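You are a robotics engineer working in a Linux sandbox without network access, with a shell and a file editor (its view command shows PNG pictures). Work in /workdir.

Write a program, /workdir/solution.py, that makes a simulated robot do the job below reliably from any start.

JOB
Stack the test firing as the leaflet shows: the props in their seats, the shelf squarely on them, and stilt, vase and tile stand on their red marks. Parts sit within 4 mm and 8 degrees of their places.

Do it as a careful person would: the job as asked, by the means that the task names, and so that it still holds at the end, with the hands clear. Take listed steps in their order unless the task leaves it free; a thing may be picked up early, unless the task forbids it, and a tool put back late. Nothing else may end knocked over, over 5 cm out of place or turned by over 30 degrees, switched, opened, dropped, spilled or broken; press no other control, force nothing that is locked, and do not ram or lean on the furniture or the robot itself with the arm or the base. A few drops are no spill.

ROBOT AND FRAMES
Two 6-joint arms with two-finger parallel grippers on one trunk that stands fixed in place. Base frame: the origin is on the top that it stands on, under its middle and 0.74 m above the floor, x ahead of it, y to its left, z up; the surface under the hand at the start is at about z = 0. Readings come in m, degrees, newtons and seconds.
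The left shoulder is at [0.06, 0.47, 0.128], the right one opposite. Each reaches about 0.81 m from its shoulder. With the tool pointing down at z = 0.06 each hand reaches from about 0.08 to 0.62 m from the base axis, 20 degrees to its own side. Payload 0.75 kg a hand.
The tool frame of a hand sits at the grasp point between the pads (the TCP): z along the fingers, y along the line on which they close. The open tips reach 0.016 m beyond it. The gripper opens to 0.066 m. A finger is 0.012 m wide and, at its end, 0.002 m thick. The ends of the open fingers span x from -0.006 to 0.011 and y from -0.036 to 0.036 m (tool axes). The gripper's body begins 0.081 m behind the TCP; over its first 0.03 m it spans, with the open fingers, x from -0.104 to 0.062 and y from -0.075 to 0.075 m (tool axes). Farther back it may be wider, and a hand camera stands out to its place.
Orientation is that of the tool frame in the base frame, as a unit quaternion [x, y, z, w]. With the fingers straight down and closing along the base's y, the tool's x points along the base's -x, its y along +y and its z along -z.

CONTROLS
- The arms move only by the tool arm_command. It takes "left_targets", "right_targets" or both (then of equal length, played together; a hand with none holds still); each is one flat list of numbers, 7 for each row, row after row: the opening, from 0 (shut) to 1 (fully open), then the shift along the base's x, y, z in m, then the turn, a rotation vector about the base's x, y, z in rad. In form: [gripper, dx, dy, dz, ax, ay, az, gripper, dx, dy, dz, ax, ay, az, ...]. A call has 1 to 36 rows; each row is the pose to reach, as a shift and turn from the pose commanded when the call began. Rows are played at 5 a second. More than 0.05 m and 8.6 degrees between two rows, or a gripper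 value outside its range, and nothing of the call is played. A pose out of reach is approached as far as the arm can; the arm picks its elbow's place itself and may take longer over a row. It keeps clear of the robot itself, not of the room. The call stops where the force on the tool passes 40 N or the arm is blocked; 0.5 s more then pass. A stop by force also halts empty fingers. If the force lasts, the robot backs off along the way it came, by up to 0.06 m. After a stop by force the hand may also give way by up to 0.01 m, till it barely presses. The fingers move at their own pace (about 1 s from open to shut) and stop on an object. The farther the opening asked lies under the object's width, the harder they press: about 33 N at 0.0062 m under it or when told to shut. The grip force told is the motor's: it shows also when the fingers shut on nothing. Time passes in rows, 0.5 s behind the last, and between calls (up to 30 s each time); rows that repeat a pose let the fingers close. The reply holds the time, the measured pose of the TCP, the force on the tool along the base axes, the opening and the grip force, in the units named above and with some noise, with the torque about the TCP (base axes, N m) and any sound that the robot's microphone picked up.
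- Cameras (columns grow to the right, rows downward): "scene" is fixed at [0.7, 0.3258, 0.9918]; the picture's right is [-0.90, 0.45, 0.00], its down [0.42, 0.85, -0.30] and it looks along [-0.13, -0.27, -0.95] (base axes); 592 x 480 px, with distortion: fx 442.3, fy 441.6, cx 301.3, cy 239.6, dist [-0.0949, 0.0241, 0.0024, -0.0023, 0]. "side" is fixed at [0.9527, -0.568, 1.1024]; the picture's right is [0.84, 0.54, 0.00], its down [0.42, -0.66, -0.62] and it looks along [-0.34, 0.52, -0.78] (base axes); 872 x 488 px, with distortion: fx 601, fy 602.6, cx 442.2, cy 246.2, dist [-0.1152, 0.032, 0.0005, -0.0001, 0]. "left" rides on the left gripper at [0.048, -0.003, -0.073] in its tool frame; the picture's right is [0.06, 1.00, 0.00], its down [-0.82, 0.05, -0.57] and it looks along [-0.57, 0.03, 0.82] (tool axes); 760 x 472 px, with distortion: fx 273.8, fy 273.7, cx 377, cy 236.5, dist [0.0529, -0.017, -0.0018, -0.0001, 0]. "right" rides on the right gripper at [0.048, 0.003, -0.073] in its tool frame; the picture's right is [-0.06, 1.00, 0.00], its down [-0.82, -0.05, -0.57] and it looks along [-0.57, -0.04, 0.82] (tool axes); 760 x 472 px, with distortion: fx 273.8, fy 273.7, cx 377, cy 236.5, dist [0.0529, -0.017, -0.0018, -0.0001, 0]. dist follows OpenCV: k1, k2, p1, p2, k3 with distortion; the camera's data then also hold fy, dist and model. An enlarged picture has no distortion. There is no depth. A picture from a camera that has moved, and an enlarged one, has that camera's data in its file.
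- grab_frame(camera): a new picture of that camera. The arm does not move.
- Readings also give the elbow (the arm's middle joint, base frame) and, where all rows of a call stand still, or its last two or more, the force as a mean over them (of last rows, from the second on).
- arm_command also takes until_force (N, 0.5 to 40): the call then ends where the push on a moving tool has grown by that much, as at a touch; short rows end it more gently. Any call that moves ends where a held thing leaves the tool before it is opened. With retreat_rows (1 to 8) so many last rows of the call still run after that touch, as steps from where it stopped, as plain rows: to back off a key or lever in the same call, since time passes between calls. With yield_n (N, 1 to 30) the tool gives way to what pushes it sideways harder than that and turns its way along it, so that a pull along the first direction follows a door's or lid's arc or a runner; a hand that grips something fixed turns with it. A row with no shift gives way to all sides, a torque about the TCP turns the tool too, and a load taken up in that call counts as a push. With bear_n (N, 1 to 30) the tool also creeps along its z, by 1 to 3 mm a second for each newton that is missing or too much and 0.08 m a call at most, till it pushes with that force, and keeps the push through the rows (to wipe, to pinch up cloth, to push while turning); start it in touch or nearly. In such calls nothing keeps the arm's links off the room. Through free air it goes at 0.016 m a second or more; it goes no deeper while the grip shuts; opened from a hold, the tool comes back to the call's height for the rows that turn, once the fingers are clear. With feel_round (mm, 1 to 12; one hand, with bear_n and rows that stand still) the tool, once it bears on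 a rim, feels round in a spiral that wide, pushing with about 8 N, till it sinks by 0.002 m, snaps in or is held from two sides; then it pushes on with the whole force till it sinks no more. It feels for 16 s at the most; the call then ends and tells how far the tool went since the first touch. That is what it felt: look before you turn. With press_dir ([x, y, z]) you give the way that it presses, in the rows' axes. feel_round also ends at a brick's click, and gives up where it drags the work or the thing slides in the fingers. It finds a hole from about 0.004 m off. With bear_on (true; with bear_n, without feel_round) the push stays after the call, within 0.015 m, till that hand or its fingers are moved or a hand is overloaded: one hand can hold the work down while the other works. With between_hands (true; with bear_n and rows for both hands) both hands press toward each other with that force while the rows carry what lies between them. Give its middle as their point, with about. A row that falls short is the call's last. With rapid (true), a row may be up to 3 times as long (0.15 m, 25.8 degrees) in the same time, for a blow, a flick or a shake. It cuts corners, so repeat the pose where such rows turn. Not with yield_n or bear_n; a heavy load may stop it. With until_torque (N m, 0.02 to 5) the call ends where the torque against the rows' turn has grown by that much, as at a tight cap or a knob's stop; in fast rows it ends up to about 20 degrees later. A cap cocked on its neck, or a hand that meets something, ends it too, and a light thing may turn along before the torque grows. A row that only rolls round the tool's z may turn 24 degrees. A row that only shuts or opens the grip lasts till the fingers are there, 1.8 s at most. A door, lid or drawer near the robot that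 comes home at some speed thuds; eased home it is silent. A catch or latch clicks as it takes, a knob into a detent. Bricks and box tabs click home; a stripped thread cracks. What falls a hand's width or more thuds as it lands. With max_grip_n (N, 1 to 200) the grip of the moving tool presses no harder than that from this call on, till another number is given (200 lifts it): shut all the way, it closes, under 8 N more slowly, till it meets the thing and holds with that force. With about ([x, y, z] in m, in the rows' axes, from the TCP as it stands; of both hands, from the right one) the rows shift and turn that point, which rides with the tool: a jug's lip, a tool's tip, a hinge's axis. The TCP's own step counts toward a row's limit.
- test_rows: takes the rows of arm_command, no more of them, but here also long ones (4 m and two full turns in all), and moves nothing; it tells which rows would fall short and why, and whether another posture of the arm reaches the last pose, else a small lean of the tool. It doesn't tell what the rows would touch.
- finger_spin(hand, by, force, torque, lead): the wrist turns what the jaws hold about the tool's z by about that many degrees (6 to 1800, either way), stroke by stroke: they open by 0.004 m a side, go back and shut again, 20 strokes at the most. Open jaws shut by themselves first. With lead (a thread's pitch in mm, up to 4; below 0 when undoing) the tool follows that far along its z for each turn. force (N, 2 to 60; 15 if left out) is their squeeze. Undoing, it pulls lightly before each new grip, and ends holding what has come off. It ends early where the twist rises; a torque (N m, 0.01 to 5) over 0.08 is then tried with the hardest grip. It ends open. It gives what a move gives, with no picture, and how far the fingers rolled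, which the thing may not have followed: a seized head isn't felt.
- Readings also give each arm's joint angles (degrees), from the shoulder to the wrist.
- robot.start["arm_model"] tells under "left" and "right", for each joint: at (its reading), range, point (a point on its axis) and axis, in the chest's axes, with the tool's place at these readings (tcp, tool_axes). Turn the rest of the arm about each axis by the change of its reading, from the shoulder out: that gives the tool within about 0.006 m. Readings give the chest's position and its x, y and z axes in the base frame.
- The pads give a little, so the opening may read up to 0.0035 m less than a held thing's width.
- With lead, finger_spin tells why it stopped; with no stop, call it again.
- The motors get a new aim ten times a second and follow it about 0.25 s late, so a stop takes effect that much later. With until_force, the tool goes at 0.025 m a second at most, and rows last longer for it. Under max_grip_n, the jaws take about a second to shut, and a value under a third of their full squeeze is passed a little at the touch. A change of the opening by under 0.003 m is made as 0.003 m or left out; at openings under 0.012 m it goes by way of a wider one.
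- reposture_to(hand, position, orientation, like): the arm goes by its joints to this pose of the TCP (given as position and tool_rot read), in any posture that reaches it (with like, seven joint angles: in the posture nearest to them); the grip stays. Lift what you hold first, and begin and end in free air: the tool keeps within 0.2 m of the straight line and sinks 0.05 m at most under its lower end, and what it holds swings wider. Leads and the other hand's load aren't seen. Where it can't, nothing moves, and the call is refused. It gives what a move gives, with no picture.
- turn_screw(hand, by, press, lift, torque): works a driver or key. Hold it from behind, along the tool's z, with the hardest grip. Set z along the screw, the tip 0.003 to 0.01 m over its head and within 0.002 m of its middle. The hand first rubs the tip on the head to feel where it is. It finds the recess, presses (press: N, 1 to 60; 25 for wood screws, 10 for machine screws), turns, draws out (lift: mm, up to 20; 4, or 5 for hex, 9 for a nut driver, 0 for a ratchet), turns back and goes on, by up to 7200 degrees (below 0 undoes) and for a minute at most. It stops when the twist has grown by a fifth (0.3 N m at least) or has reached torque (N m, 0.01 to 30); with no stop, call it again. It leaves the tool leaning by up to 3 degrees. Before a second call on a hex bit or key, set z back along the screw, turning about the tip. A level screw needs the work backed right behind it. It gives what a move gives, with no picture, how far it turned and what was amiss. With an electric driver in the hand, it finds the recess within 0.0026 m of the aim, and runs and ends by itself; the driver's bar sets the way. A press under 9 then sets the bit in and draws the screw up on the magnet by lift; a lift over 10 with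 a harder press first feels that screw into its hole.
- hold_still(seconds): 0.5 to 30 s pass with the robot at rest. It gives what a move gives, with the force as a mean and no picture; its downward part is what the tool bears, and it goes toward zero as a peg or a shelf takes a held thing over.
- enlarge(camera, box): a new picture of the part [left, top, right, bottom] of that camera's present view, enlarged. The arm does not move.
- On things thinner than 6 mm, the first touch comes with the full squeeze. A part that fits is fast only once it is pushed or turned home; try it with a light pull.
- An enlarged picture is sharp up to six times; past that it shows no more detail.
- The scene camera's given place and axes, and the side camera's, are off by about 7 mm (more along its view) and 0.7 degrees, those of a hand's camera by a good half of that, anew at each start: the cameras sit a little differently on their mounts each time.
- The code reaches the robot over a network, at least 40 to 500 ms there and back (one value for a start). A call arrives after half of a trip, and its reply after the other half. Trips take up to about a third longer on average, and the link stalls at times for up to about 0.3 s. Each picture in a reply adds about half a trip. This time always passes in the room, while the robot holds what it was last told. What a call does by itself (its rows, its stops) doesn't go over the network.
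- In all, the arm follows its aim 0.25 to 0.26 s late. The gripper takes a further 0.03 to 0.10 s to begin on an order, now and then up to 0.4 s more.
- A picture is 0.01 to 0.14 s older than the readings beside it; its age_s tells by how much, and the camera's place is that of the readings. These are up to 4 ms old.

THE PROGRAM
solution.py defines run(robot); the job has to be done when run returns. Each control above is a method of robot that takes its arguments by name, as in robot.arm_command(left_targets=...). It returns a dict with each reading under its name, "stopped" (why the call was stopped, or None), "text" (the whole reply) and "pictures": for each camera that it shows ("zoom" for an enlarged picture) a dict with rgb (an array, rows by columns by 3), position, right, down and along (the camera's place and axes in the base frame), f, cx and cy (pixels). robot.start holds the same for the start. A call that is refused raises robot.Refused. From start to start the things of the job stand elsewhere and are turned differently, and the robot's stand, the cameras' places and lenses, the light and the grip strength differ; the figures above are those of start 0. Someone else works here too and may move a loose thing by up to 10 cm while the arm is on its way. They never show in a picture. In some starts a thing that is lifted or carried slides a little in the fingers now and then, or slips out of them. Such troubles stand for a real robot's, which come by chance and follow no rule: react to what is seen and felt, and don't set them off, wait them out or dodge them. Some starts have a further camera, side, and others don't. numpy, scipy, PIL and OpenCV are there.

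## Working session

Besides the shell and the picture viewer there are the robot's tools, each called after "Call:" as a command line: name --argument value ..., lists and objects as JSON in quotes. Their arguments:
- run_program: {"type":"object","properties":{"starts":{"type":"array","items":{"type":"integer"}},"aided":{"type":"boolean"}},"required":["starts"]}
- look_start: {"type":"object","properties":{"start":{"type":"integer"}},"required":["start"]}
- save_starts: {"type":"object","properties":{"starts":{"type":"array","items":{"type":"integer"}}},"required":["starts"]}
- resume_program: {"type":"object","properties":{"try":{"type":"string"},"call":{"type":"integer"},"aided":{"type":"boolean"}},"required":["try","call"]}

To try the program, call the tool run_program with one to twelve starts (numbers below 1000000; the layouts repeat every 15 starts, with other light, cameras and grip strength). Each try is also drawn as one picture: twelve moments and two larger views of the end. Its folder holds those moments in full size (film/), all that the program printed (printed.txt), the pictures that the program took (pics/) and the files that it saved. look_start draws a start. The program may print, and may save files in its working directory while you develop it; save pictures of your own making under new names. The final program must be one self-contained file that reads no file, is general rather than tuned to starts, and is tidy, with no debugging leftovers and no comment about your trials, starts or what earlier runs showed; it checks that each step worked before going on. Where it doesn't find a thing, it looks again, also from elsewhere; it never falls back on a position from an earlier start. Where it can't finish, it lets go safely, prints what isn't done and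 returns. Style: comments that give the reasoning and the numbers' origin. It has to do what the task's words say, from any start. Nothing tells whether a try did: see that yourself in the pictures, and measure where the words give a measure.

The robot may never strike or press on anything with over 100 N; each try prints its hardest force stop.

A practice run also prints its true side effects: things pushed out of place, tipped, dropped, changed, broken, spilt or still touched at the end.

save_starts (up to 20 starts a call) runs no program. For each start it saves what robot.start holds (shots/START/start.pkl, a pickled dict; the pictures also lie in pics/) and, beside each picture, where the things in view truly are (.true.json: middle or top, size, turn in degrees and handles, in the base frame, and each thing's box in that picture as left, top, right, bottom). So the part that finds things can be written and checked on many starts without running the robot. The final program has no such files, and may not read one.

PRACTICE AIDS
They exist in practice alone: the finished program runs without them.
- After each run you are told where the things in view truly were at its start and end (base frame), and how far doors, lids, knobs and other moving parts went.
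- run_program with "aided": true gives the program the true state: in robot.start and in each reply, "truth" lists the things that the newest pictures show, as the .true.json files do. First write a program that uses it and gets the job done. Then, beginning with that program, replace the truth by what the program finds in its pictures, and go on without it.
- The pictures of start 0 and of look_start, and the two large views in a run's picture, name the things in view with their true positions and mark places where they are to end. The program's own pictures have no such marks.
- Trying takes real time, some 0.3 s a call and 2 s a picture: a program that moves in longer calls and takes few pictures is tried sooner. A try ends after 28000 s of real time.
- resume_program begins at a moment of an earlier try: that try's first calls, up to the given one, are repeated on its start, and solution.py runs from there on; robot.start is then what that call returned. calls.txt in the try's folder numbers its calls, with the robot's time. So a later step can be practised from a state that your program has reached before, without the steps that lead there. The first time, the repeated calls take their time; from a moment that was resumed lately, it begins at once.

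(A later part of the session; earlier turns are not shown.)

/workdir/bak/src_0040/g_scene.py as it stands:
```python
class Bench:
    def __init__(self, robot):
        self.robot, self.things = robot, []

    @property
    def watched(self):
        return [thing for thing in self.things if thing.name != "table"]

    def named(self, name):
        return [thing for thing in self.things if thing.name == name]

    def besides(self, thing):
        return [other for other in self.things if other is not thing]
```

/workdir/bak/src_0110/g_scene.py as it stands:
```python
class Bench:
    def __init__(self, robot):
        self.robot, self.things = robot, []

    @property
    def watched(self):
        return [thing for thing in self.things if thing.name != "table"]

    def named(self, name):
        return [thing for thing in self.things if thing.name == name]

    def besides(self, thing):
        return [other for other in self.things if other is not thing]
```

```bash
cd /workdir && cat src/d_arm.py src/e_hand.py
```

```text
# ---------------------------------------------------------------------------
# The arms. Link sizes and ranges are those of robot.start["arm_model"].
# ---------------------------------------------------------------------------
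UPPER_ARM, FOREARM, HAND_LENGTH = np.hypot(0.3, 0.06), 0.3, 0.1998
ELBOW_BEND = np.arctan2(0.06, 0.3)
FULL_REACH = UPPER_ARM + FOREARM
FULL_OPENING = 66 * MM
# The wrist keeps some 20 degrees off its straight posture, where it would flip.
JOINT_LOW = np.array([-170, -100, 4, -130, 18, -168]) * DEG
JOINT_HIGH = np.array([170, 68, 170, 130, 122, 168]) * DEG
# Nearer to a straight elbow than this, the robot may not take an aim as given.
LEAST_ELBOW = ELBOW_BEND + 10 * DEG
# Half the width of each joint's friction band, measured by slow reversals.
FRICTION = np.array([0.32, 0.68, 0.43, 0.09, 0.07, 0.23]) * DEG
# How far a joint ends from where this model expects it.
SCATTER = np.array([0.1, 0.15, 0.2, 0.15, 0.2, 0.17]) * DEG
# Sag of each joint for a metre of level lever to the elbow, wrist and hand.
SAG = np.array([[0, 0, 0], [0.8, 0.6, 1.0], [0, 0.6, 1.0],
                [0, 0, 5], [0, 0, 4], [0, 0, 0]]) * DEG
HAND_WEIGHT_AT = np.array([-0.015, 0, -0.1])


class Arm:
    """Moves one arm so that its readings, not its aims, follow a path."""

    def __init__(self, robot, name):
        self.robot, self.name = robot, name
        self.side = 1 if name == "right" else -1
        self.shoulder = np.add(robot.start["chest position"],
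                               robot.start["arm_model"][name]["point"][1])
        self.read(robot.start)
        self.opening = 1.0
        # For each joint: the sag beyond the model, and the friction band.
        self.give = np.c_[np.zeros(6), FRICTION]
        self.give_cov = np.array([np.diag([(0.2 * DEG) ** 2, (0.15 * f) ** 2]) for f in FRICTION])
        self.aimed = self.forward(self.resting_aim(self.q))

    def frames(self, q):
        """The tool's pose, and each joint's place and axis."""
        waist = rot_z(self.side * q[0])
        fore = waist @ rot_y(q[1] + q[2])
        rolled = fore @ rot_z(self.side * q[3])
        R = rolled @ rot_y(q[4]) @ rot_z(self.side * q[5])
        elbow = self.shoulder + UPPER_ARM * waist @ rot_y(q[1] + ELBOW_BEND)[:, 2]
        wrist = elbow + FOREARM * fore[:, 2]
        places = np.array([self.shoulder, self.shoulder, elbow, wrist, wrist, wrist])
        axes = np.array([self.side * UP, waist[:, 1], waist[:, 1],
                         self.side * fore[:, 2], rolled[:, 1], self.side * R[:, 2]])
        return pose(wrist + HAND_LENGTH * R[:, 2], R), places, axes

    def forward(self, q):
        return self.frames(q)[0]

    def to_wrist(self, T):
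        return T[:3, 3] - HAND_LENGTH * T[:3, 2] - self.shoulder

    def inverse(self, T):
        """The joints, elbow up, that come nearest to a pose."""
        x, y, z = self.to_wrist(T)
        span = min(np.sqrt(x * x + y * y + z * z), FULL_REACH - 1e-6)
        lift = np.arccos((UPPER_ARM ** 2 + span ** 2 - FOREARM ** 2) / (2 * UPPER_ARM * span))
        fold = np.arccos((span ** 2 - UPPER_ARM ** 2 - FOREARM ** 2) / (2 * UPPER_ARM * FOREARM))
        waist, upper = np.arctan2(y, x), np.arctan2(np.hypot(x, y), z) - lift
        M = (rot_z(waist) @ rot_y(upper + fold)).T @ T[:3, :3]
        return np.array([self.side * waist, upper - ELBOW_BEND, fold + ELBOW_BEND,
                         self.side * np.arctan2(M[1, 2], M[0, 2]), np.arccos(M[2, 2]),
                         self.side * np.arctan2(M[2, 1], -M[2, 0])])

    def read(self, reply):
        R = Rotation.from_quat(reply[self.name + "_tool_rot"]).as_matrix()
        self.told = pose(reply[self.name + "_position"], R)
        self.width = reply[self.name + "_grip_width"]

    @property
    def q(self):
        return self.inverse(self.told)

    def sag(self, q):
        T, places, axes = self.frames(q)
        weights = np.array([places[2], places[3], apply(T, HAND_WEIGHT_AT)])
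        moments = np.cross(weights - places[:, None], -UP)
        return ((moments * axes[:, None]).sum(2) * SAG).sum(1)

    def resting_aim(self, q):
        """The aim that holds the joints at q with no strain on their friction."""
        return q - self.sag(q) - self.give[:, 0]

    def play(self, aims):
        """Send tool poses as rows: 36 a call, each under 50 mm and 8.6 degrees."""
        steps = [(a, step_between(a, b)) for a, b in zip([self.aimed, *aims], aims)]
        aims = [nudged(a, step * (k + 1) / n) for a, step in steps
                for n in [int(max(norm(step[:3]) / (48 * MM), norm(step[3:]) / (8.4 * DEG))) + 1]
                for k in range(n)]
        for first in range(0, len(aims), 36):
            batch = aims[first:first + 36]
            rows = [[self.opening, *step_between(self.aimed, T)] for T in batch]
            try:
                reply = self.robot.arm_command(**{self.name + "_targets": np.ravel(rows).tolist()})
            except self.robot.Refused as refusal:
                raise Trouble(f"the {self.name} arm refused a move: {refusal}") from refusal
            self.read(reply)
            self.aimed = batch[-1]
            if reply["stopped"]:
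                self.settle_aim()
                raise Trouble(f"the {self.name} arm stopped: {reply['stopped']}")

    def follow(self, legs, free=True):
        """Follow legs of joint readings, one a row. `free` says that nothing is touched.

        A joint moves only once its aim leads by the friction band. Two more rows
        at the end let it catch up.
        """
        ends = np.array([leg[-1] for leg in legs])
        beyond = np.maximum(JOINT_LOW - ends, ends - JOINT_HIGH).max()
        if ends[:, 2].min() < LEAST_ELBOW or beyond > 6 * DEG:
            raise Trouble(f"the {self.name} arm cannot reach so far")
        start, aims = self.q, []
        travel = np.abs(legs[-1][-1] - start).max()
        for leg in legs:
            lead, start = np.clip((leg[-1] - start) / SCATTER, -1, 1), leg[-1]
            aims += [self.forward(self.resting_aim(q) + lead * self.give[:, 1]) for q in leg]
        self.play(aims + [aims[-1]] * 2)
        if norm(self.told[:3, 3] - self.forward(start)[:3, 3]) > 18 * MM:
            self.settle_aim()
            raise Trouble(f"something held the {self.name} arm back")
        # The miss at the end tells sag and friction, by a Kalman step for each joint.
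        # One of over three deviations is more likely a touch, and counts as three.
        miss = self.q - start
        self.give_cov[:, 0, 0] += (0.04 * DEG + 0.003 * travel) ** 2
        for j in np.flatnonzero((np.abs(lead) > 0.9) & free):
            row = np.array([1, -lead[j]])
            spread = np.sqrt(row @ self.give_cov[j] @ row + SCATTER[j] ** 2)
            gain = self.give_cov[j] @ row / spread ** 2
            self.give[j] += gain * np.clip(miss[j], -3 * spread, 3 * spread)
            self.give_cov[j] -= np.outer(gain, row @ self.give_cov[j])

    def press(self, by):
        """Lower the aim from where it is, so that the joints keep their strain."""
        self.play([shifted(self.aimed, -by * UP)] * 3)

    def sink_till_touch(self):
        """Go straight down till the tool trails by more than friction accounts for."""
        top = self.told[2, 3]
        for drop in np.arange(4, 200, 4) * MM:
            self.press(4 * MM)
            if drop - (top - self.told[2, 3]) > 14 * MM:
                return

    def set_fingers(self, width):
        """Open or shut to a width; five rows are the second that this takes."""
        self.opening = float(np.clip(width / FULL_OPENING, 0, 1))
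        self.play([self.aimed] * 5)

    def settle_aim(self):
        """Make the aim known exactly, where the arm is: rows only tell its change."""
        self.aimed = self.forward(self.resting_aim(self.q))
        self.give_cov[:, 0, 0] += (0.2 * DEG) ** 2
        try:
            self.read(self.robot.reposture_to(
                hand=self.name, position=self.aimed[:3, 3].tolist(),
                orientation=Rotation.from_matrix(self.aimed[:3, :3]).as_quat().tolist()))
        except self.robot.Refused:
            self.give_cov[:, 0, 0] += (1 * DEG) ** 2


def eased(count):
    """Fractions of a move, row by row, that start and end gently."""
    return (1 - np.cos(np.pi * np.arange(1, count + 1) / count)) / 2


def hand_axes(heading, tilt):
    """Fingers closing level, tilted from straight down to point along heading."""
    return rot_z(heading) @ rot_y(np.pi - tilt)


# ---------------------------------------------------------------------------
# A hand: an arm that knows, from its camera, where its fingers truly are.
# ---------------------------------------------------------------------------
# The readings' error is modelled as an offset in each joint, a slack in each
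# that is forgotten as the posture changes, and a shift of the arm's base against
# the frame in which the scene camera placed the things.
OFFSET_DOUBT = np.array([2, 2, 2, 3, 3, 3]) * DEG
SLACK_DOUBT, SLACK_MEMORY, SLACK_FLOOR = 0.35 * DEG, 60 * DEG, 0.06 * DEG
BASE_DOUBT = np.array([15, 15, 3]) * MM
# Balls round the gripper's body (x, y, z, radius in tool axes): the fingers'
# rail, the block behind it, the camera and the wrist.
BODY = np.array([(0, y, -88, 22) for y in range(-60, 61, 20)]
                + [(-90, 0, -84, 26), (-65, 0, -88, 26), (-40, 0, -100, 26)]
                + [(48, 0, -80, 16), (48, 0, -97, 16)]
                + [(0, 0, z, 38) for z in range(-120, -211, -30)]) * MM
# The links are bars of some 22 mm radius; the rest is for the doubt in their places.
LINK_RADIUS = 27 * MM
# The gaps kept on the way by the fingers and by the arm, and what will do at need.
ROOMS = np.array([(15, 15), (15, 8), (12, 2), (6, 0)]) * MM
# Someone may move a part unseen, so the fingers travel above the tallest one:
# the vase on the board, 82 mm high.
SAFE_HEIGHT = 95 * MM
ROW_SHIFT, ROW_TURN = 30 * MM, 8 * DEG  # the most for a row, under the limits
# How far a thing may be from where it was: at rest, and gripped. If it slides, it
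# stays in the plane of the pads, so that doubt is in tool axes.
STANDING, LYING = doubt(1.5, 0.05, 0.05, 1.5), doubt(1.5, 0.7, 2, 2)
IN_HAND = doubt(0.5, 0.5, 0.6, 0.6)
SLID = np.diag([4 * MM, 0.2 * MM, 4 * MM, 0.2 * DEG, 8 * DEG, 0.2 * DEG]) ** 2
PAD = np.array([3, 0, 11]) * MM  # the middle of the fingertips' pads, in tool axes


def size_of(step):
    """A step as one length. Height matters less, and a turn acts over 35 mm."""
    return max(norm(step[:2]), abs(step[2]) / 2, 35 * MM * norm(step[3:]))


class Hand(Arm):
    def __init__(self, robot, name, bench):
        super().__init__(robot, name)
        self.bench, self.held = bench, None
        # The held thing's pose in tool axes: as last seen, and as it was gripped.
        self.grasp = self.gripped = None
        self.grip_share = 0.0  # how well it matched then; a slide shows as a drop
        self.failures = collections.Counter()  # of each grip
        self.mount = inv(self.told) @ Picture(robot.start["pictures"][name]).told
        self.mount_share = 0.0
        self.error = np.zeros(15)
        self.error_cov = np.diag(np.r_[OFFSET_DOUBT, [SLACK_DOUBT] * 6, BASE_DOUBT] ** 2)
        # Parked ahead of its shoulder and a little outward, it hides nothing.
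        self.home = self.inverse(pose(self.shoulder + (0.25, -0.08 * self.side, 0.11),
                                      hand_axes(0, 0)))

    def true_frames(self, q):
        T, places, axes = self.frames(q + self.error[:6] + self.error[6:12])
        return shifted(T, self.error[12:]), places + self.error[12:], axes

    @property
    def tool(self):
        return self.true_frames(self.q)[0]

    def joints_for(self, T):
        return self.inverse(shifted(T, -self.error[12:])) - self.error[:6] - self.error[6:12]

    def span(self, T):
        return norm(self.to_wrist(T) - self.error[12:])

    def fingers(self, tool):
        return [Thing("finger", tool @ pose((0, side * self.width / 2, 0)), None, shape, True)
                for side, shape in FINGERS.items()]

    def hold(self, thing):
        """Take note that the thing rides with the hand from now on; None ends that."""
        if self.held:
            self.held.rides = False
        self.held = thing
        if thing:
            thing.rides, thing.doubt = True, IN_HAND
            self.grasp = self.gripped = inv(self.tool) @ thing.T
            self.grip_share = thing.share
        # A change of load bends the arm anew.
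        self.give_cov[:, 0, 0] += (0.25 * DEG) ** 2
        self.error_cov[6:12, 6:12] += np.eye(6) * (0.15 * DEG) ** 2

    def follow(self, legs, free=True):
        before = self.q
        try:
            super().follow(legs, free)
        finally:
            kept = np.exp(-norm(self.q - before) / SLACK_MEMORY)
            scale = np.r_[np.ones(6), np.full(6, kept), np.ones(3)]
            self.error *= scale
            self.error_cov *= np.outer(scale, scale)
            self.error_cov[6:12, 6:12] += np.eye(6) * (
                (1 - kept ** 2) * SLACK_DOUBT ** 2 + SLACK_FLOOR ** 2)
            if self.held:
                self.held.T = self.tool @ self.grasp

    # -- Looking ------------------------------------------------------------
    def find_mount(self):
        """Find the camera's true place on the hand, from the open fingertips."""
        zoom = self.robot.enlarge(camera=self.name, box=[230, 130, 530, 316])
        picture, fingers = Picture(zoom["pictures"]["zoom"]), self.fingers(pose())
        for finger in fingers:
            finger.rides = False
        view = View(picture, self.mount, doubt(4, 4, 0.4, 0.4))
        fits = [Fit([view], fingers, fingers, (50, 35, 25) + FAR[:-2],
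                    np.r_[aside, 0, 0, 0, 0])
                for aside in [(0, 0), *circle(5 * MM, n=4)]]
        fit = max(fits, key=lambda fit: fit.share)
        if fit.share > max(self.mount_share, POOR_MATCH):
            self.mount, self.mount_share = fit.camera, fit.share

    def look(self, sought=None, from_above=False):
        """Take a picture, and correct the hand's pose and the things' by it.

        The held thing and the sought one are also looked for farther off. The
        hand's camera tells distances poorly, which a view from above makes up for.
        """
        picture = Picture(self.robot.grab_frame(camera=self.name)["pictures"][self.name])
        tool, places, axes = self.true_frames(self.q)
        camera = tool @ self.mount
        J = np.c_[np.cross(axes, camera[:3, 3] - places), axes].T
        J = np.c_[J, J, np.eye(6, 3)]
        view = View(picture, camera, J @ self.error_cov @ J.T)
        # Setting out from the pose as gripped keeps one wrong fit from lasting.
        if self.held:
            self.held.T = tool @ self.gripped
        things, watched = self.bench.things + self.fingers(tool), self.bench.watched

        def fitted(views, reaches, first):
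            fit = Fit(views, things, watched, reaches, first, NEAR[2] if views[1:] else NEAR[0])
            if not (self.held and self.seek_slide(fit)):
                return fit
            self.held.T = camera @ inv(fit.camera) @ fit.seen[self.held].T
            return Fit(views, things, watched, NEAR, step_between(camera, fit.camera), NEAR[2])

        fit = fitted([view], NEAR, best_camera(view, things, watched))
        if fit.share < POOR_MATCH:
            raise Trouble(f"the {self.name} camera does not show what was expected")
        if from_above:
            above = self.bench.close_view(self.held.middle)._replace(balls=self.balls(self.q))
            both = fitted([view, above], FAR[1:], step_between(camera, fit.camera))
            points, share = both.match(self.held, 1)
            if points >= 20 and share >= CLEAR_MATCH and both.share > fit.share - 0.1:
                fit = both
        gain = self.error_cov @ J.T @ np.linalg.inv(view.cov)
        self.error += gain @ step_between(camera, fit.camera)
        self.error_cov -= gain @ (view.cov - fit.camera_cov) @ gain.T
        if sought and fit.seen[sought].share < GOOD_MATCH:
            aside = [np.r_[way, 0, 0, 0, 0] for way in [(0, 0), *circle(5 * MM, n=4)]]
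            fit.seek(sought, aside, 16 * sought.doubt)
        for thing in watched:
            twin = fit.seen[thing]
            thing.points, thing.share = twin.points, twin.share
            if thing.in_sight and not self.bench.covered(thing):
                thing.T = twin.T
        if self.held:
            if self.held.in_sight:
                self.grasp = self.mount @ inv(fit.camera) @ self.held.T
            self.held.T = self.tool @ self.grasp
        return fit

    def seek_slide(self, fit):
        """Try the held thing's last pose, and new ones if it matches far worse than it did."""
        before, tool = fit.seen[self.held], fit.camera @ inv(self.mount)
        axes = block_diag(tool[:3, :3], tool[:3, :3])
        last = step_between(before.T, tool @ self.grasp)
        if size_of(last) > 1.5 * MM:
            fit.seek(self.held, [last], axes @ SLID @ axes.T, 0.02)
        points, share = fit.match(self.held, -1)
        if fit.seen[self.held].share < self.grip_share - 0.15 or points >= 20 and share < CLEAR_MATCH:
            lever = fit.seen[self.held].p - apply(tool, PAD)
            steps = [np.r_[np.cross(swing, lever), swing]
                     for swing in np.outer([0, -8 * DEG, 8 * DEG], tool[:3, 1])]
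            steps += [axes @ (x, 0, z, 0, 0, 0) for x, z in circle(5 * MM, n=4)]
            fit.seek(self.held, steps, axes @ SLID @ axes.T)
        return fit.seen[self.held] is not before

    # -- Moving -------------------------------------------------------------
    def balls(self, q):
        """Balls (x, y, z, radius) that cover the arm, but for its fingers."""
        T, (shoulder, _, elbow, wrist, _, _), axes = self.true_frames(q)
        # The upper arm runs straight for most of its length, then bends to the elbow.
        bar = turn(-ELBOW_BEND * axes[1]) @ (elbow - shoulder)
        links = np.r_[np.linspace(shoulder, shoulder + bar, 24), np.linspace(elbow, wrist, 16)]
        return np.c_[np.r_[apply(T, BODY[:, :3]), links],
                     np.r_[BODY[:, 3], np.full(len(links), LINK_RADIUS)]]

    def gaps(self, q, width, things, load=None):
        """The least gaps to the things: of the fingers with a (shape, grasp) load,
        and of the rest of the arm."""
        fine = [shape.skin + (0, side * width / 2, 0) for side, shape in FINGERS.items()]
        fine = np.vstack(fine + ([apply(load[1], load[0].skin)] if load else []))
        balls = self.balls(q)
        return np.array([clearance(apply(self.true_frames(q)[0], fine), 0, things),
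                         clearance(balls[:, :3], balls[:, 3], things)])

    def slide(self, T, pace=8 * MM, free=True):
        """Go straight to a pose nearby. Four rows or more end truest."""
        start, step = self.tool, step_between(self.tool, T)
        count = max(int(1.6 * max(norm(step[:3]) / pace, norm(step[3:]) / (3 * DEG))) + 2, 4)
        self.follow([[self.joints_for(nudged(start, step * f)) for f in eased(count)]], free)

    def raised(self, q, lift):
        """The joints that hold the tool higher up, drawn in where the reach ends."""
        T = shifted(self.true_frames(q)[0], lift * UP)
        way = self.to_wrist(T)
        level = np.sqrt(max(max(self.span(self.true_frames(q)[0]), 0.58) ** 2 - way[2] ** 2, 0.04))
        return self.joints_for(shifted(T, way * (1, 1, 0) * min(level / norm(way[:2]) - 1, 0)))

    def leg(self, a, b):
        """Rows of joint readings from a to b."""
        poses = [self.forward(q) for q in np.linspace(a, b, 7)]
        steps = np.array([step_between(*pair) for pair in zip(poses, poses[1:])])
        rows = 6 * max(norm(steps[:, :3]).max() / ROW_SHIFT, norm(steps[:, 3:]).max() / ROW_TURN)
        return [a + (b - a) * f for f in eased(int(1.7 * rows) + 2)] if rows > 0.03 else [b]

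    def safe_lift(self, q):
        """How far the hand has to rise from a posture to pass over the board's parts."""
        points = np.r_[[(0, 0, 16 * MM)], BODY[:, :3]]
        if self.held:
            points = np.r_[points, apply(self.grasp, self.held.shape.points)]
        return max(SAFE_HEIGHT - apply(self.true_frames(q)[0], points)[:, 2].min(), 0)

    def ways(self, q):
        """Postures to pass on the way to q: at a safe height, at others, then detours."""
        safe = np.array([self.safe_lift(self.q), self.safe_lift(q)])
        lifts = np.array(list(itertools.product([0, 30, 60, 100, 150], repeat=2))) * MM
        for first, last in [safe, *sorted(lifts, key=lambda pair: np.maximum(
                pair - safe, 5 * (safe - pair)).sum())]:
            yield [self.raised(self.q, first), self.raised(q, last)]
        chance = np.random.default_rng(0)
        for _ in range(40):
            a, b = (self.raised(end, chance.uniform(0, 80 * MM)) for end in (self.q, q))
            via = self.raised(a + (b - a) * chance.uniform(0, 1, 6), chance.uniform(0, 120 * MM))
            yield [a, via, b]

    def travel(self, q):
        """Go to a posture by the first way that keeps clear of everything."""
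        things = [thing for thing in self.bench.things if thing is not self.held]
        load = self.held and (self.held.shape, self.grasp)
        ends = [(self.forward(end)[:3, 3], self.gaps(end, self.width, things, load))
                for end in (self.q, q)]

        def clear(row, room):
            # Near its ends, a way cannot have much more room than they have.
            near = [gaps - 2 * MM + 0.15 * norm(self.forward(row)[:3, 3] - p) for p, gaps in ends]
            return (self.gaps(row, self.width, things, load) >= np.min([room, *near], 0)).all()

        for room, way in itertools.product(ROOMS, self.ways(q)):
            pairs = list(zip([self.q, *way], [*way, q]))
            if all(clear(row, room) for a, b in pairs
                   for row in np.linspace(a, b, 2 * len(self.leg(a, b)))):
                return self.follow([self.leg(a, b) for a, b in pairs if norm(b - a) > 1e-3] or [[q]])
        raise Trouble(f"the {self.name} arm finds no clear way")

    def close_in(self, T, within, point=pose(), pace=8 * MM):
        """Slide to a pose, again and again till a point of the tool is near enough.

        Every move ends some 0.7 mm off at random, which the readings show.
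        """
        for _ in range(5):
            if size_of(step_between(self.tool @ point, T @ point)) < within:
                return
            self.slide(T, pace)


def best_camera(view, things, watched):
    """The step to the true camera, sought from the expected one, then from likely others."""
    standing = [thing for thing in watched if not thing.rides]
    fit = Fit([view], things, standing, NEAR, loose_within=0)
    chance = np.random.default_rng(0)
    for count in (1, 12, 40):
        if fit.share >= CLEAR_MATCH:
            break
        guesses = [view.camera] + [nudged(view.camera, step) for step in
                                   chance.multivariate_normal(np.zeros(6), view.cov, count - 1)]
        found = [(score, swung(view.picture, guess, shift)) for guess in guesses
                 for score, shift in Edges(view, guess, things, standing, 12)
                 .best_shifts(guess, 60, 3)]
        found.sort(key=lambda pair: -pair[0])
        fits = [Fit([view], things, standing, FAR, step_between(view.camera, first), 0)
                for _, first in found[:3]]
        fit = max([fit, *fits], key=lambda fit: fit.share)
    return step_between(view.camera, fit.camera)
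```

```bash
cd /workdir && cat src/f_plan.py
```

```text
# ---------------------------------------------------------------------------
# Planning: which hand takes a part, and how, so that both ends of its trip are
# within reach and leave room for the hand.
# ---------------------------------------------------------------------------
STAND_OFF = 35 * MM  # from here on the fingers go straight in, steered by the camera
HOVER = 22 * MM  # and from this height a part goes straight down
LONGEST_SPAN = FULL_REACH - 11 * MM  # leaves the elbow some 20 degrees of bend
AMPLE_GAPS = np.array([8, 14]) * MM  # for the fingers, and for the arm that no camera sees
EASY_TRIP = 4.0  # costs up to this one leave room and reach to spare
TILTS = range(-30, 91, 10)
# For each part: the point between the pads (mm), the hand's headings (degrees)
# and the part's width there. Props and tiles hang from above their middles; the
# shelf is taken by the bar between its two finger holes. A tile that lies flat
# is nipped by its edges, with the fingertips short of the top under it.
TILE_GRIPS = ([((0, y, 37), [90], 7) for y in (-4, 0, 4)]
              + [((x, 0, 38), [0], 26) for x in (0, -4)])
GRIPS = {
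    "stilt": [((0, 0, 8), range(0, 120, 15), 42)],
    "bowl": [((0, 0, 25), [0], 57)],
    "prop": [((0, 0, 44), [0], 25)],
    "shelf": [((0, 0, 6), [0, 180], 24)],
    "vase": [((0, 0, 21), [0], 52.6)],
    "stand": [((0, y, 11), [90], 25.8) for y in (-24, -12, 0, 12, 24)],
    "blue tile": TILE_GRIPS,
    "green tile": TILE_GRIPS,
}
Grip = collections.namedtuple("Grip", "key T width opening cost")
Trip = collections.namedtuple("Trip", "cost thing hand grip take put")


def grips_on(thing):
    for point, headings, width in GRIPS[thing.name]:
        for heading, tilt in itertools.product(headings, TILTS):
            R = hand_axes(heading * DEG, tilt * DEG)
            # A steep hand sees its target from above, and a grip over the middle
            # of a part is not twisted by its weight.
            cost = (tilt / 45) ** 2 + (point[1] / 25) ** 2 + (point[0] / 4) ** 2
            yield Grip((thing.name, point, heading, tilt), pose(np.array(point) * MM - R @ PAD, R),
                       width * MM, min((width + 18) * MM, FULL_OPENING), cost)


def alike_turns(shape):
    """The turns about the vertical that leave a shape as it was."""
    return [pose(R=rot_z(a)) for a in np.arange(0, 2 * np.pi - 1e-6, shape.period or 10 * DEG)]


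def backed(tool, by):
    return tool @ pose((0, 0, -by))


def strain(hand, tools):
    """What the poses cost the arm: infinite out of its reach, high near its limits."""
    span = max(hand.span(T) for T in tools)
    if span > LONGEST_SPAN:
        return np.inf
    joints = np.array([hand.joints_for(T) for T in tools])
    spare = min((joints - JOINT_LOW).min(), (JOINT_HIGH - joints).min())
    if spare < 0:
        return np.inf
    return max(1 - (LONGEST_SPAN - span) / (25 * MM), 0) ** 2 + max(1 - spare / (10 * DEG), 0) ** 2


def best_turn(hand, thing, at, grip, others):
    """(cost, turn) of the best way to hold a thing that stands at a pose."""
    there = thing.moved_to(at)
    options = []
    for spin in alike_turns(thing.shape):
        tool = at @ spin @ grip.T
        tools = [tool, backed(tool, STAND_OFF), shifted(tool, HOVER * UP)]
        # The fingers have to close level, which is not a given on a part that lies.
        if abs(tool[2, 1]) < np.sin(12 * DEG) and tool[2, 2] < np.sin(5 * DEG):
            options.append((strain(hand, tools) + 3 * abs(tool[2, 1]), spin, tools))
    best = (np.inf, None)
    for cost, spin, tools in sorted(options, key=lambda option: option[0]):
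        if cost >= best[0]:
            break
        joints = [hand.joints_for(T) for T in tools]
        gaps = np.min([hand.gaps(q, grip.opening, others) for q in joints], 0)
        if min(*gaps, *hand.gaps(joints[0], grip.opening, [there])) > 1 * MM:
            sight = np.linspace((tools[0] @ hand.mount)[:3, 3], at[:3, 3] + 12 * MM * UP, 12)
            hidden = clearance(sight[:-3], 0, others, 8 * MM) < 8 * MM
            cost += 3 * (np.maximum(1 - gaps / AMPLE_GAPS, 0) ** 2).sum() + 2 * hidden
            best = min(best, (cost, spin), key=lambda option: option[0])
    return best


def best_trip(hands, thing, start, goal, others):
    """The cheapest way for one hand to carry a thing from start to goal, if any."""
    best = Trip(np.inf, *[None] * 5)
    for grip in sorted(grips_on(thing), key=lambda grip: grip.cost):
        for hand in hands:
            cost, spins = grip.cost + 0.5 * hand.failures[grip.key] ** 2, []
            for at in (goal, start):
                if cost < best.cost:
                    more, spin = best_turn(hand, thing, at, grip, others)
                    cost += more
                    spins.append(spin)
            if cost < best.cost:
                best = Trip(cost, thing, hand, grip, *spins[::-1])
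    return best


def free_spots(thing, tops, others):
    """Upright poses on the tops that leave room round the thing, and miss the seats."""
    reach = norm(thing.shape.points[:, :2]).max()
    foot = at_height(circle(reach + 15 * MM, n=12), 4 * MM)
    spots = []
    for top in tops:
        half = top.shape.high[:2] - reach - 10 * MM
        for xy in itertools.product(*(np.arange(-h, h, 15 * MM) for h in half)):
            T = top.T @ pose((*xy, TOPS[top.name] * MM))
            to_seat = norm(np.array(SEATS)[:, :2] * MM - xy).min() if top.name == "slab" else np.inf
            if (to_seat > reach + 20 * MM and clearance(apply(T, foot), 0, others) > 0
                    and clearance(apply(T, [(0, 0, reach + 21 * MM)]), reach, others) > 20 * MM):
                spots.append(T)
    return spots


def best_relay(hands, thing, spots, goal, others):
    """(cost, first trip, spot) for putting a thing down, and taking it on to a goal, if any.

    Spots between the arms come first, as both can reach them; then those near the thing.
    """
    def farthest(spot):
        return max(norm(spot[:2, 3] - hand.shoulder[:2]) for hand in hands)

    best = (np.inf, None, None)
    for order in (farthest, lambda spot: norm(spot[:3, 3] - thing.p)):
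        for spot in sorted(spots, key=order)[:24:1 + 2 * (len(spots) > 8)]:
            first = best_trip(hands, thing, thing.T, spot, others)
            cost = first.cost
            if cost < best[0] and goal is not None:
                cost += best_trip(hands, thing, spot, goal, others).cost
            best = min(best, (cost, first, spot), key=lambda option: option[0])
        if best[0] < EASY_TRIP:
            break
    return best
```

```bash
cd /workdir && cat src/g_scene.py
```

```text
# ---------------------------------------------------------------------------
# The bench: where everything stands, found in the scene camera's pictures.
# ---------------------------------------------------------------------------
# Tall things come first, since they may hide a bit of the low ones.
PARTS = ["vase", "prop", "prop", "prop", "shelf", "bowl",
         "green tile", "blue tile", "stand", "stilt"]
SCENE_DOUBT = doubt(7, 10, 0.7, 0.7)  # of the camera's given place, as the task tells
FOUND, ROUGHLY_FOUND = doubt(8, 0.05, 0.05, 12), doubt(30, 0.05, 0.05, 8)
FOUND_LYING = doubt(8, 1, 4, 12)
# Enlarged views are this wide: one for finding parts, one for setting them.
WIDE_VIEW, CLOSE_VIEW = 0.42, 0.25
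# A part in plain view matches by 0.8 or more, anything else by under 0.7.
SURE_MATCH, FAIR_MATCH = 0.8, 0.68


def at(bearer, place):
    return bearer.T @ pose(np.array(place) * MM)


def shows(view, point):
    point = apply(inv(view.camera), point)
    return point[2] > 0 and view.picture.holds(view.picture.pixels(point), 4)


def cells(top, size):
    """Poses on a top, in a grid of about that size."""
    lines = [np.linspace(low, high, 2 * int(np.ceil((high - low) / size)) + 1)[1::2]
             for low, high in zip(top.shape.low[:2], top.shape.high[:2])]
    return [top.T @ pose((x, y, TOPS[top.name] * MM)) for x, y in itertools.product(*lines)]


def candidates(name, poses, ground, view_of, size, blur):
    """Where a shape's outline shows within a cell's size of the poses, the likeliest first."""
    found = []
    for T in poses:
        guess = Thing(name, T)
        view = view_of(guess.middle)
        if view:
            scale = view.picture.f[0] / norm(guess.middle - view.camera[:3, 3])
            shrink = int(np.clip(blur * scale, 1, 4))
            edges = Edges(view, view.camera, [ground, guess], [guess], 3 * shrink)
            found += [(score, slid(view.picture, view.camera, guess, shift)) for score, shift
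                      in edges.best_shifts(view.camera, 0.72 * size * scale, shrink, 2)]
    distinct = []
    for _, T in sorted(found, key=lambda pair: -pair[0])[:80]:
        if all(norm(T[:3, 3] - other[:3, 3]) > 6 * MM for other in distinct):
            distinct.append(T)
    return distinct


def has_its_glaze(tile, view):
    """The two tiles differ in nothing but the colour of their upper ends."""
    u, v = view.picture.pixels(apply(inv(view.camera) @ tile.T, (0, 0, 44 * MM))).astype(int)
    _, green, blue = view.picture.rgb[max(v - 1, 0):v + 3, max(u - 1, 0):u + 3].sum((0, 1))
    return (blue > green) == (tile.name == "blue tile")


class Bench:
    def __init__(self, robot):
        self.robot, self.things = robot, [Thing("table", pose())]
        self.camera, self.whole, self.zooms = None, None, []

    def named(self, *names):
        return [thing for thing in self.things if thing.name in names]

    def besides(self, thing):
        return [other for other in self.things if other is not thing]

    @property
    def watched(self):
        """The things whose shapes and places are known well enough to steer by."""
        return self.named("board", "slab", *PARTS)

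    @property
    def missing(self):
        present = collections.Counter(thing.name for thing in self.things)
        return list((collections.Counter(PARTS) - present).elements())

    def covered(self, thing):
        """Whether a standing part has another one right over it."""
        above = thing.middle + np.outer(np.arange(5, 80, 5) * MM, UP)
        others = [other for other in self.besides(thing) if not other.rides]
        return thing.name in PARTS and not thing.rides and clearance(above, 0, others, 0) < 0

    def sites(self, name, *bearers):
        """Where a part may sit on or in something, rather than stand on a top."""
        places = {"prop": [("slab", seat) for seat in SEATS],
                  "bowl": [("stilt", BOWL_REST)],
                  "shelf": [("board", SHELF_STORE), ("slab", SHELF_REST)]}.get(name, [])
        if name in SLOTS:
            places = [("board", slot) for slot in RACK_SLOTS]
            places += [("stand", slot) for slot in SLOTS.values()]
        return [at(thing, place) for bearer, place in places for thing in self.named(bearer)
                if bearer in bearers or not bearers]

    def depth_at(self, T, part):
        """How deep a part at a pose is sunk into what bears it."""
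        line = T[:3, 3] + np.outer(np.arange(0.5, 20) * MM, UP)
        return MM * sum(clearance(point[None], 0, self.besides(part)) < 0 for point in line)

    def spots_for(self, part, *tops):
        """Where a part can be put down for a while; tiles and shelf have their own places."""
        if part.name not in ("shelf", *SLOTS):
            return free_spots(part, self.named(*tops), self.besides(part))
        others = [other for other in self.named(*PARTS) if other is not part]
        return [T for T in self.sites(part.name, "board")
                if clearance(apply(T, part.shape.skin), 0, others) > 0]

    # -- Views --------------------------------------------------------------
    def whole_view(self, point):
        view = View(self.whole, self.camera, FIXED)
        return view if shows(view, point) else None

    def box_round(self, point, width):
        point, size = apply(inv(self.camera), point), self.whole.size
        box = np.minimum(size / size[0] * width * self.whole.f[0] / point[2], size).astype(int)
        corner = np.clip(self.whole.pixels(point) - box / 2, 0, size - box).astype(int)
        return np.r_[corner, corner + box]

    def enlarged(self, box, cov):
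        reply = self.robot.enlarge(camera="scene", box=box.tolist())
        return View(Picture(reply["pictures"]["zoom"]), self.camera, cov)

    def wide_view(self, point):
        """An enlarged view with the point well inside; one of this survey, if it will do."""
        if not self.whole_view(point):
            return None
        box = self.box_round(point, WIDE_VIEW)
        for other, view in self.zooms:
            if (np.abs(other - box)[:2] < 0.3 * (box[2:] - box[:2])).all():
                return view
        self.zooms.append((box, self.enlarged(box, FIXED)))
        return self.zooms[-1][1]

    def close_view(self, point):
        return self.enlarged(self.box_round(point, CLOSE_VIEW), doubt(0.5, 0.01, 0.001, 0.001))

    # -- Finding ------------------------------------------------------------
    def survey(self):
        """Check each thing at its place, and search for those that are not there."""
        self.whole = Picture(self.robot.grab_frame(camera="scene")["pictures"]["scene"])
        self.zooms = []
        if not self.named("slab"):
            self.find_kiln()
        self.find_leaflet()
        for part in self.confirm():
            self.admit(self.best_of(part.name, [part.T], self.wide_view), CLEAR_MATCH)
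        for name in self.missing:
            self.search(name, self.wide_view)

    def confirm(self):
        """Fit the parts that show at their places; take the others off the list."""
        parts = [part for part in self.named(*PARTS) if not (part.rides or self.covered(part))]
        stack = at(self.named("slab")[0], (0, 0, 70))[:3, 3]
        stacked = [part for part in parts if norm(part.p - stack) < 0.1]
        close = stacked and self.close_view(stack)
        views = {part: close if part in stacked else self.wide_view(part.middle) for part in parts}
        fits = {id(view): Fit([view], self.things, self.things[1:3] + parts, NEAR)
                for view in {id(view): view for view in views.values() if view}.values()}
        lost = []
        for part, view in views.items():
            twin = view and fits[id(view)].seen[part]
            if twin and twin.in_sight:
                part.T = twin.T
            elif not twin or twin.points >= 20:
                lost.append(part)
        self.things = [thing for thing in self.things if thing not in lost]
        return lost

    def find_kiln(self):
        """Find the slab by its outline, and the board under it. Their known sizes
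        then tell the camera's true height and slant."""
        self.camera, table = self.whole.told, self.things[0]
        view = View(self.whole, self.camera, FIXED)
        dark = Thing("board", pose(), shape=Shape().block(999, 999, 0, 12, "board", "board").done())
        poses = [spun(shifted(T, SLAB_PLACE[2] * MM * UP), yaw * DEG)
                 for T in cells(table, 0.25) for yaw in range(0, 180, 10)]
        found, fits = candidates("slab", poses, dark, self.whole_view, 0.25, 8 * MM), []
        for T, yaw in itertools.product(found[:3], (0, np.pi)):
            slab = Thing("slab", spun(T, yaw), FOUND)
            slab = Fit([view], [dark, slab], [slab], FAR[2:]).seen[slab]
            board = Thing("board", at(slab, -SLAB_PLACE), FOUND)
            fits.append(Fit([view._replace(cov=SCENE_DOUBT)], [table, board, slab],
                            [board, slab], FAR[2:]))
        fit = max(fits, key=lambda fit: fit.share, default=None)
        if not fit or fit.share < CLEAR_MATCH:
            raise Trouble("the board with the slab is not in sight")
        self.camera, (_, board, slab) = fit.camera, fit.seen.values()
        views = [self.wide_view(at(board, (0, y, 12))[:3, 3]) for y in (0, -220, 220)]
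        fit = Fit([view for view in views if view], [table, board, slab], [board, slab], NEAR)
        self.things += [Thing(thing.name, fit.seen[thing].T) for thing in (board, slab)]

    def find_leaflet(self):
        """The leaflet is only in the arms' way. It faces the board, within 60 degrees."""
        def best_of(poses):
            return self.best_of("leaflet", poses, self.whole_view, ROUGHLY_FOUND)

        table, board = self.things[:2]
        before = self.named("leaflet")
        self.things = [thing for thing in self.things if thing not in before]
        leaflet = best_of([thing.T for thing in before])
        if leaflet.share < SURE_MATCH:
            poses = [spun(T, yaw * DEG) @ pose(R=LEAFLET_SLANT) for T in cells(table, 0.12)
                     if board.distances(T[None, :3, 3]) > 0 for yaw in range(-60, 61, 6)]
            found = candidates("leaflet", poses, table, self.whole_view, 0.12, 10 * MM)
            leaflet = best_of(found[:5] + [thing.T for thing in before])
        self.things += [Thing("leaflet", leaflet.T)] if leaflet.share >= CLEAR_MATCH else before

    def best_of(self, name, poses, view_of, spread=None):
        """The thing, fitted from the one of the poses that ends in the best match."""
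        def vacant(thing):
            return clearance(thing.middle[None], 0, self.named(*PARTS)) > 0

        best = Thing(name, pose())
        for guess in (Thing(name, T, spread) for T in poses):
            if spread is None:
                guess.doubt = FOUND if guess.upright else FOUND_LYING
            view = vacant(guess) and view_of(guess.middle)
            if view and best.share < 0.9:
                twin = Fit([view], self.things + [guess], [guess], FAR[1:]).seen[guess]
                if (twin.in_sight and twin.share > best.share and vacant(twin)
                        and (name not in SLOTS or has_its_glaze(twin, view))):
                    best = twin
        return best

    def admit(self, part, least):
        if part.share >= least:
            self.things.append(Thing(part.name, part.T, STANDING if part.upright else LYING))

    def guesses(self, name, view_of):
        """Batches of poses for a part: its sites; then on each top square, askew or fallen."""
        def rests_on(top, T):
            foot = np.r_[Thing(name, T).middle[:2], at(top, (0, 0, TOPS[top.name]))[2, 3]]
            return (top.distances([foot - MM * UP]) < 0
                    and clearance((foot + MM * UP)[None], 0, self.named(*TOPS)) > 0)

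        yield [spun(T, yaw) for T in self.sites(name) for yaw in (0, np.pi)[:1 + (name == "shelf")]]
        turns = [pose(R=rot_z(yaw * DEG)) for yaw in range(0, 360, 15)]
        stances = [turns[:1], turns[1:round(SHAPES[name].period / (15 * DEG))],
                   [T @ fallen(name) for T in turns if name in FALLEN]]
        for tops in (self.named("board", "slab", "shelf"), self.named("table")):
            for batch, top in itertools.product(stances, tops):
                poses = [T @ stance for T in cells(top, 0.1) for stance in batch]
                found = candidates(name, poses, top, view_of, 0.1, 1.5 * MM)
                yield [T for T in found if rests_on(top, T)][:8]

    def search(self, name, view_of):
        best = Thing(name, pose())
        for poses in self.guesses(name, view_of):
            best = max(best, self.best_of(name, poses, view_of), key=lambda part: part.share)
            if best.share >= SURE_MATCH:
                break
        self.admit(best, FAIR_MATCH)
```

```bash
cd /workdir && cat src/h_job.py
```

```text
# ---------------------------------------------------------------------------
# Carrying a part from one place to another.
# ---------------------------------------------------------------------------
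LET_GO = doubt(2, 1.5, 2.5, 2.5)  # how far a part may move as the fingers open
LEVEL = np.array([1, 1, 0, 1, 1, 1])  # leaves the height out of a step
SHALLOW = 6 * MM  # a recess less deep than this is within the doubt of a seen height
# If a part misses its recess though it looks well aimed, the aim itself is a little off.
ASIDES = np.r_[np.zeros((3, 2)), circle(1.2, n=4)[[1, 3, 0, 2]], circle(2.2, n=4)[[1, 3, 0, 2]]] * MM


def rested(thing, goal):
    """The thing's pose at the goal's height and lean, turned as near to it as looks the same."""
    period = thing.shape.period
    off = wrap(yaw_of(thing.T @ inv(goal)), period) if period else 0
    return pose((*thing.p[:2], goal[2, 3]), rot_z(off) @ goal[:3, :3])


class Carry:
    """One part's trip in one hand. Goals are functions, as they move with what is seen.

    A wary carry is given up as soon as any other part is missed at its place.
    """

    def __init__(self, trip, wary):
        self.trip, self.wary = trip, wary
        self.hand, self.thing, self.grip = trip.hand, trip.thing, trip.grip
        self.bench, self.start = self.hand.bench, trip.thing.T

    def run(self, goal, proper=None):
        """Carry the part to its goal, or failing that, back to where it was."""
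        def as_held(place):
            return place and (lambda: place() @ self.trip.put @ inv(self.trip.take))

        try:
            self.take()
            self.put(as_held(goal), as_held(proper))
        except Trouble:
            self.hand.failures[self.grip.key] += 1
            self.give_back()
            raise

    @property
    def gripping(self):
        # The pads give, so a held thing reads up to 3.5 mm under its width.
        return -5 * MM < self.hand.width - self.grip.width < 3 * MM

    def check_grip(self):
        if not self.gripping:
            raise Trouble(f"the {self.thing.name} is not between the fingers")

    def check_others(self):
        for other in self.bench.named(*PARTS):
            if self.wary and other.gone and not (other.rides or self.bench.covered(other)):
                raise Trouble(f"the {other.name} is not where it was")

    # -- Taking -------------------------------------------------------------
    def take(self):
        hand, thing, grip = self.hand, self.thing, self.grip

        def target(back):
            return backed(thing.T @ self.trip.take @ grip.T, back)

        def look():
            hand.look(thing)
            if not thing.in_sight:
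                raise Trouble(f"the {thing.name} is not where it was")
            self.check_others()

        hand.set_fingers(grip.opening)
        near = hand.joints_for(target(STAND_OFF))
        if hand.safe_lift(near) > 15 * MM:
            hand.travel(hand.raised(near, hand.safe_lift(near)))
            hand.look()
            self.check_others()
        hand.travel(hand.joints_for(target(STAND_OFF)))
        look()
        hand.close_in(target(STAND_OFF), 3 * MM)
        way_back = hand.tool
        try:
            hand.close_in(target(12 * MM), 2 * MM)
            look()
            hand.close_in(target(0), 1.2 * MM)
            hand.set_fingers(0)
            self.check_grip()
            # The fingers have centred it. It still rests on its top, which fixes its pose best.
            across = hand.tool[:3, 1] * (1, 1, 0)
            thing.T = shifted(thing.T, across * (across @ (hand.tool - target(0))[:3, 3]))
            look()
        except Trouble:
            hand.set_fingers(grip.opening)
            hand.slide(way_back)
            raise
        self.start = thing.T
        hand.hold(thing)
        hand.slide(shifted(hand.tool, HOVER * UP))
        self.check_grip()

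    # -- Putting ------------------------------------------------------------
    def over(self, goal, height):
        """The tool's pose that holds the part at a height over a goal."""
        return shifted(goal(), height * UP) @ inv(self.hand.grasp)

    def miss(self, goal):
        """Look, and tell how far the held part is from a goal."""
        self.check_grip()
        self.hand.look(from_above=True)
        self.check_others()
        return step_between(goal(), self.thing.T)

    def lower(self, goal, aim, enough, aside=(0, 0)):
        """Go down toward a height, and a little farther if friction leaves the part too high."""
        self.hand.slide(shifted(self.over(goal, aim), (*aside, 0)), 4 * MM, free=False)
        if self.thing.p[2] - goal()[2, 3] > enough:
            self.hand.press(2.5 * MM)

    def line_up(self, goal, depth):
        """Hover well aimed. Each try ends with a way down, so the joints' friction is alike."""
        for _ in range(6):
            self.hand.slide(self.over(goal, depth + 7 * MM))
            if size_of(self.miss(goal) * LEVEL) < 1.5 * MM:
                return
            self.hand.slide(self.over(goal, depth + 15 * MM))
        raise Trouble(f"the {self.thing.name} cannot be lined up with its place")

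    def touch_down(self, goal, depth):
        """Lower the part again and again, till it is seen to be at its place or in its recess.

        A prop that is let go on the rim of its seat falls over, and its height is
        seen too roughly to tell. So it first touches the rim on purpose, and counts
        as seated only when both it and the hand have come clearly lower than there.
        """
        hand, lead, touches = self.hand, np.zeros(2), []
        asides = [3 * MM * hand.tool[:2, 1]] * int(0 < depth < SHALLOW) + list(ASIDES * (depth > 0))
        aim = depth - 4 * MM if depth else -2.5 * MM
        for count, aside in enumerate(asides):
            self.line_up(goal, depth)
            self.lower(goal, aim, max(aim, 0) + 1 * MM, aside + lead)
            miss, heights = self.miss(goal), np.array([hand.tool[2, 3], self.thing.p[2]])
            if not depth:
                done = miss[2] < 3 * MM and size_of(miss * LEVEL) < (1.3 + 0.3 * count) * MM
            elif depth < SHALLOW:
                done = any((before - heights).min() > 0.6 * depth for before in touches[-4:])
            else:
                done = miss[2] < depth - 3 * MM
            if done:
                return
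            touches.append(heights)
            lead -= np.clip(0.5 * (miss[:2] - aside), -1 * MM, 1 * MM)
            hand.slide(self.over(goal, depth + 15 * MM))
        raise Trouble(f"the {self.thing.name} does not go to its place")

    def put(self, goal, proper=None):
        """Set the part at a goal. A bearer that gives way is led back to the `proper` one."""
        hand, depth = self.hand, self.bench.depth_at(goal(), self.thing)
        hand.travel(hand.joints_for(self.over(goal, max(HOVER, depth + 15 * MM))))
        self.miss(goal)
        self.touch_down(goal, depth)
        for _ in range(4 * int(depth >= SHALLOW)):
            # A tile hangs just over its slot's floor, so that it cannot press the stand fast.
            self.lower(proper or goal, 2 * MM, 4.5 * MM)
            self.miss(goal)
            if not proper or norm(step_between(goal(), proper())[:2]) < 1.4 * MM:
                break
        self.let_go(goal())

    def let_go(self, goal):
        hand, thing = self.hand, self.thing
        hand.set_fingers(self.grip.opening)
        hand.hold(None)
        thing.T, thing.doubt = rested(thing, goal), LET_GO
        try:
            hand.slide(backed(hand.tool, STAND_OFF))
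            hand.look(thing)
        finally:
            thing.T = rested(thing, goal)
            thing.doubt = STANDING if thing.upright else LYING

    def give_back(self):
        """Free the hand: put the part back, or at least set it down. One that fell is sought anew."""
        hand, self.wary = self.hand, False
        for _ in range(2):
            with contextlib.suppress(Trouble):
                if hand.held and self.gripping:
                    hand.slide(shifted(hand.tool, HOVER * UP))
                    self.put(lambda: self.start)
        if hand.held:
            with contextlib.suppress(Trouble):
                if hand.width > 2 * MM:
                    hand.sink_till_touch()
            hand.hold(None)
            self.bench.things.remove(self.thing)
            hand.set_fingers(self.grip.opening)
            hand.slide(backed(hand.tool, STAND_OFF))


# ---------------------------------------------------------------------------
# The job.
# ---------------------------------------------------------------------------
Step = collections.namedtuple("Step", "name bearer place")
# The seat that lies across the bowl from the props is filled first, while the
# other two still leave room for the hand; the same goes for the farther slot.
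STEPS = [Step("stilt", "slab", STILT_MARK),
         Step("bowl", "stilt", BOWL_REST),
         *[Step("prop", "slab", SEATS[k]) for k in (2, 0, 1)],
         Step("shelf", "slab", SHELF_REST),
         Step("vase", "shelf", VASE_MARK),
         Step("stand", "shelf", STAND_MARK),
         *[Step(name, "stand", SLOTS[name]) for name in ("green tile", "blue tile")]]
# The task allows 4 mm and 8 degrees; the pictures may err by a quarter of that.
ALLOWED, AIMED_AT = (4 * MM, 8 * DEG), (2.8 * MM, 6 * DEG)
RELAY_COST = 1.0  # of putting a part down on its way, on top of the two trips
MOST_TRIES = 10  # at any one step


class Job:
    def __init__(self, robot):
        self.bench = Bench(robot)
        self.hands = [Hand(robot, name, self.bench) for name in ("left", "right")]
        self.unprepared, self.tries = list(self.hands), collections.Counter()

    def run(self):
        """Look at everything, do the first step that is not done, and so on."""
        step = None
        while self.tries[step] < MOST_TRIES:
            try:
                step = None
                self.take_stock()
                step = next(iter(self.steps_left()), None)
                if not step:
                    return
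                self.do(step)
            except Trouble as trouble:
                print(f"Looking again, since {trouble}.")
            self.tries[step] += 1
        with contextlib.suppress(Trouble):
            self.take_stock()
        for step in self.steps_left():
            print(f"Not done: the {step.name} on the {step.bearer}.")

    # -- What is done -------------------------------------------------------
    def goal(self, step):
        return at(self.bench.named(step.bearer)[0], step.place)

    def at_goal(self, step, tolerance=ALLOWED):
        """The part that sits at a step's goal, if there is one."""
        for part in self.bench.named(step.name) if self.bench.named(step.bearer) else []:
            goal = self.goal(step)
            askew = abs(step_between(goal, rested(part, goal))[5])
            if part.upright and norm(part.p - goal[:3, 3]) < tolerance[0] and askew < tolerance[1]:
                return part
        return None

    def steps_left(self):
        """A step is held to the stricter limit at first, and till the next one is done."""
        return [step for step, later in itertools.zip_longest(STEPS, STEPS[1:])
                for settled in [self.tries[step] >= 4 or later and self.at_goal(later)]
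                if not self.at_goal(step, ALLOWED if settled else AIMED_AT)]

    # -- Looking ------------------------------------------------------------
    def take_stock(self):
        for hand in self.hands:
            if norm(hand.q - hand.home) > 0.1:
                hand.travel(hand.home)
        self.bench.survey()
        while self.unprepared:
            hand = self.unprepared[0]
            hand.settle_aim()
            hand.find_mount()
            self.look_round(hand)
            self.unprepared.remove(hand)

    def look_round(self, hand):
        """From well above, a hand learns its errors and looks for missing parts."""
        x, y = self.bench.named("board")[0].p[0], hand.shoulder[1] / 2
        for place, tilt in (((x, y * 1.3, 0.21), -10), ((x + 0.04, y * 0.9, 0.17), 0)):
            hand.travel(hand.joints_for(pose(place, hand_axes(0, tilt * DEG))))
            if hand.mount_share < CLEAR_MATCH:
                hand.find_mount()
            fit = hand.look()
            view = View(fit.views[0].picture, fit.camera, FIXED)
            for name in self.bench.missing:
                self.bench.search(name, lambda point: view if shows(view, point) else None)
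        hand.travel(hand.home)

    def parts_for(self, step):
        """The parts that a step can use, sought with the hands' cameras too if need be."""
        placed = [self.at_goal(other) for other in STEPS if other != step]
        for hand in [None, *self.hands]:
            if hand:
                self.look_round(hand)
            parts = [part for part in self.bench.named(step.name) if part not in placed]
            if parts:
                return parts
        raise Trouble(f"the {step.name} is nowhere in sight")

    # -- Doing --------------------------------------------------------------
    def do(self, step):
        """Make one trip toward a step: clear the way, bring the part nearer, or put it in place."""
        bench, goal, parts = self.bench, self.goal(step), self.parts_for(step)
        trip = min((best_trip(self.hands, part, part.T, goal, bench.besides(part)) for part in parts),
                   key=lambda trip: trip.cost)
        # A prop's seat leaves the least room for error, so there a hard trip is avoided sooner.
        hard = trip.cost > (RELAY_COST if step.name == "prop" else 2 * EASY_TRIP)
        part = min(parts, key=lambda part: norm(part.p - goal[:3, 3])) if hard else trip.thing
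        below = [self.at_goal(earlier) for earlier in STEPS[:STEPS.index(step)]]
        loose = [other for other in bench.named(*PARTS) if other not in below]
        first = first_to_move(part, [part.T, goal], loose)
        wary = not self.tries[step]
        if first is not part:
            _, trip, spot = best_relay(self.hands, first, bench.spots_for(first, "board"), None,
                                       bench.besides(first))
            if spot is not None:
                return Carry(trip, wary).run(lambda: spot)
            raise Trouble(f"neither hand can take the {first.name} out of the way")
        if hard:
            cost, relay, spot = best_relay(self.hands, part, bench.spots_for(part, "board", "slab"),
                                           goal, bench.besides(part))
            if cost + RELAY_COST < trip.cost:
                return Carry(relay, wary).run(lambda: spot)
        if not trip.hand:
            raise Trouble(f"neither hand can bring the {step.name} to its place")

        def proper():
            stand = at(bench.named("shelf")[0], STAND_MARK)
            return pose(apply(stand, np.array(step.place) * MM), self.goal(step)[:3, :3])

        return Carry(trip, wary).run(lambda: self.goal(step), proper if step.name in SLOTS else None)


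def first_to_move(part, poses, loose):
    """The part itself, or the topmost loose one that keeps it from leaving or taking the poses."""
    room = np.vstack([apply(shifted(T, lift * UP), part.shape.skin)
                      for T in poses for lift in (3 * MM, HOVER)])
    for other in sorted(loose, key=lambda other: -other.middle[2]):
        if other is not part and clearance(room, 0, [other]) < 0:
            higher = [thing for thing in loose if thing.middle[2] > other.middle[2]]
            return first_to_move(other, [other.T], higher)
    return part


def run(robot):
    Job(robot).run()
```

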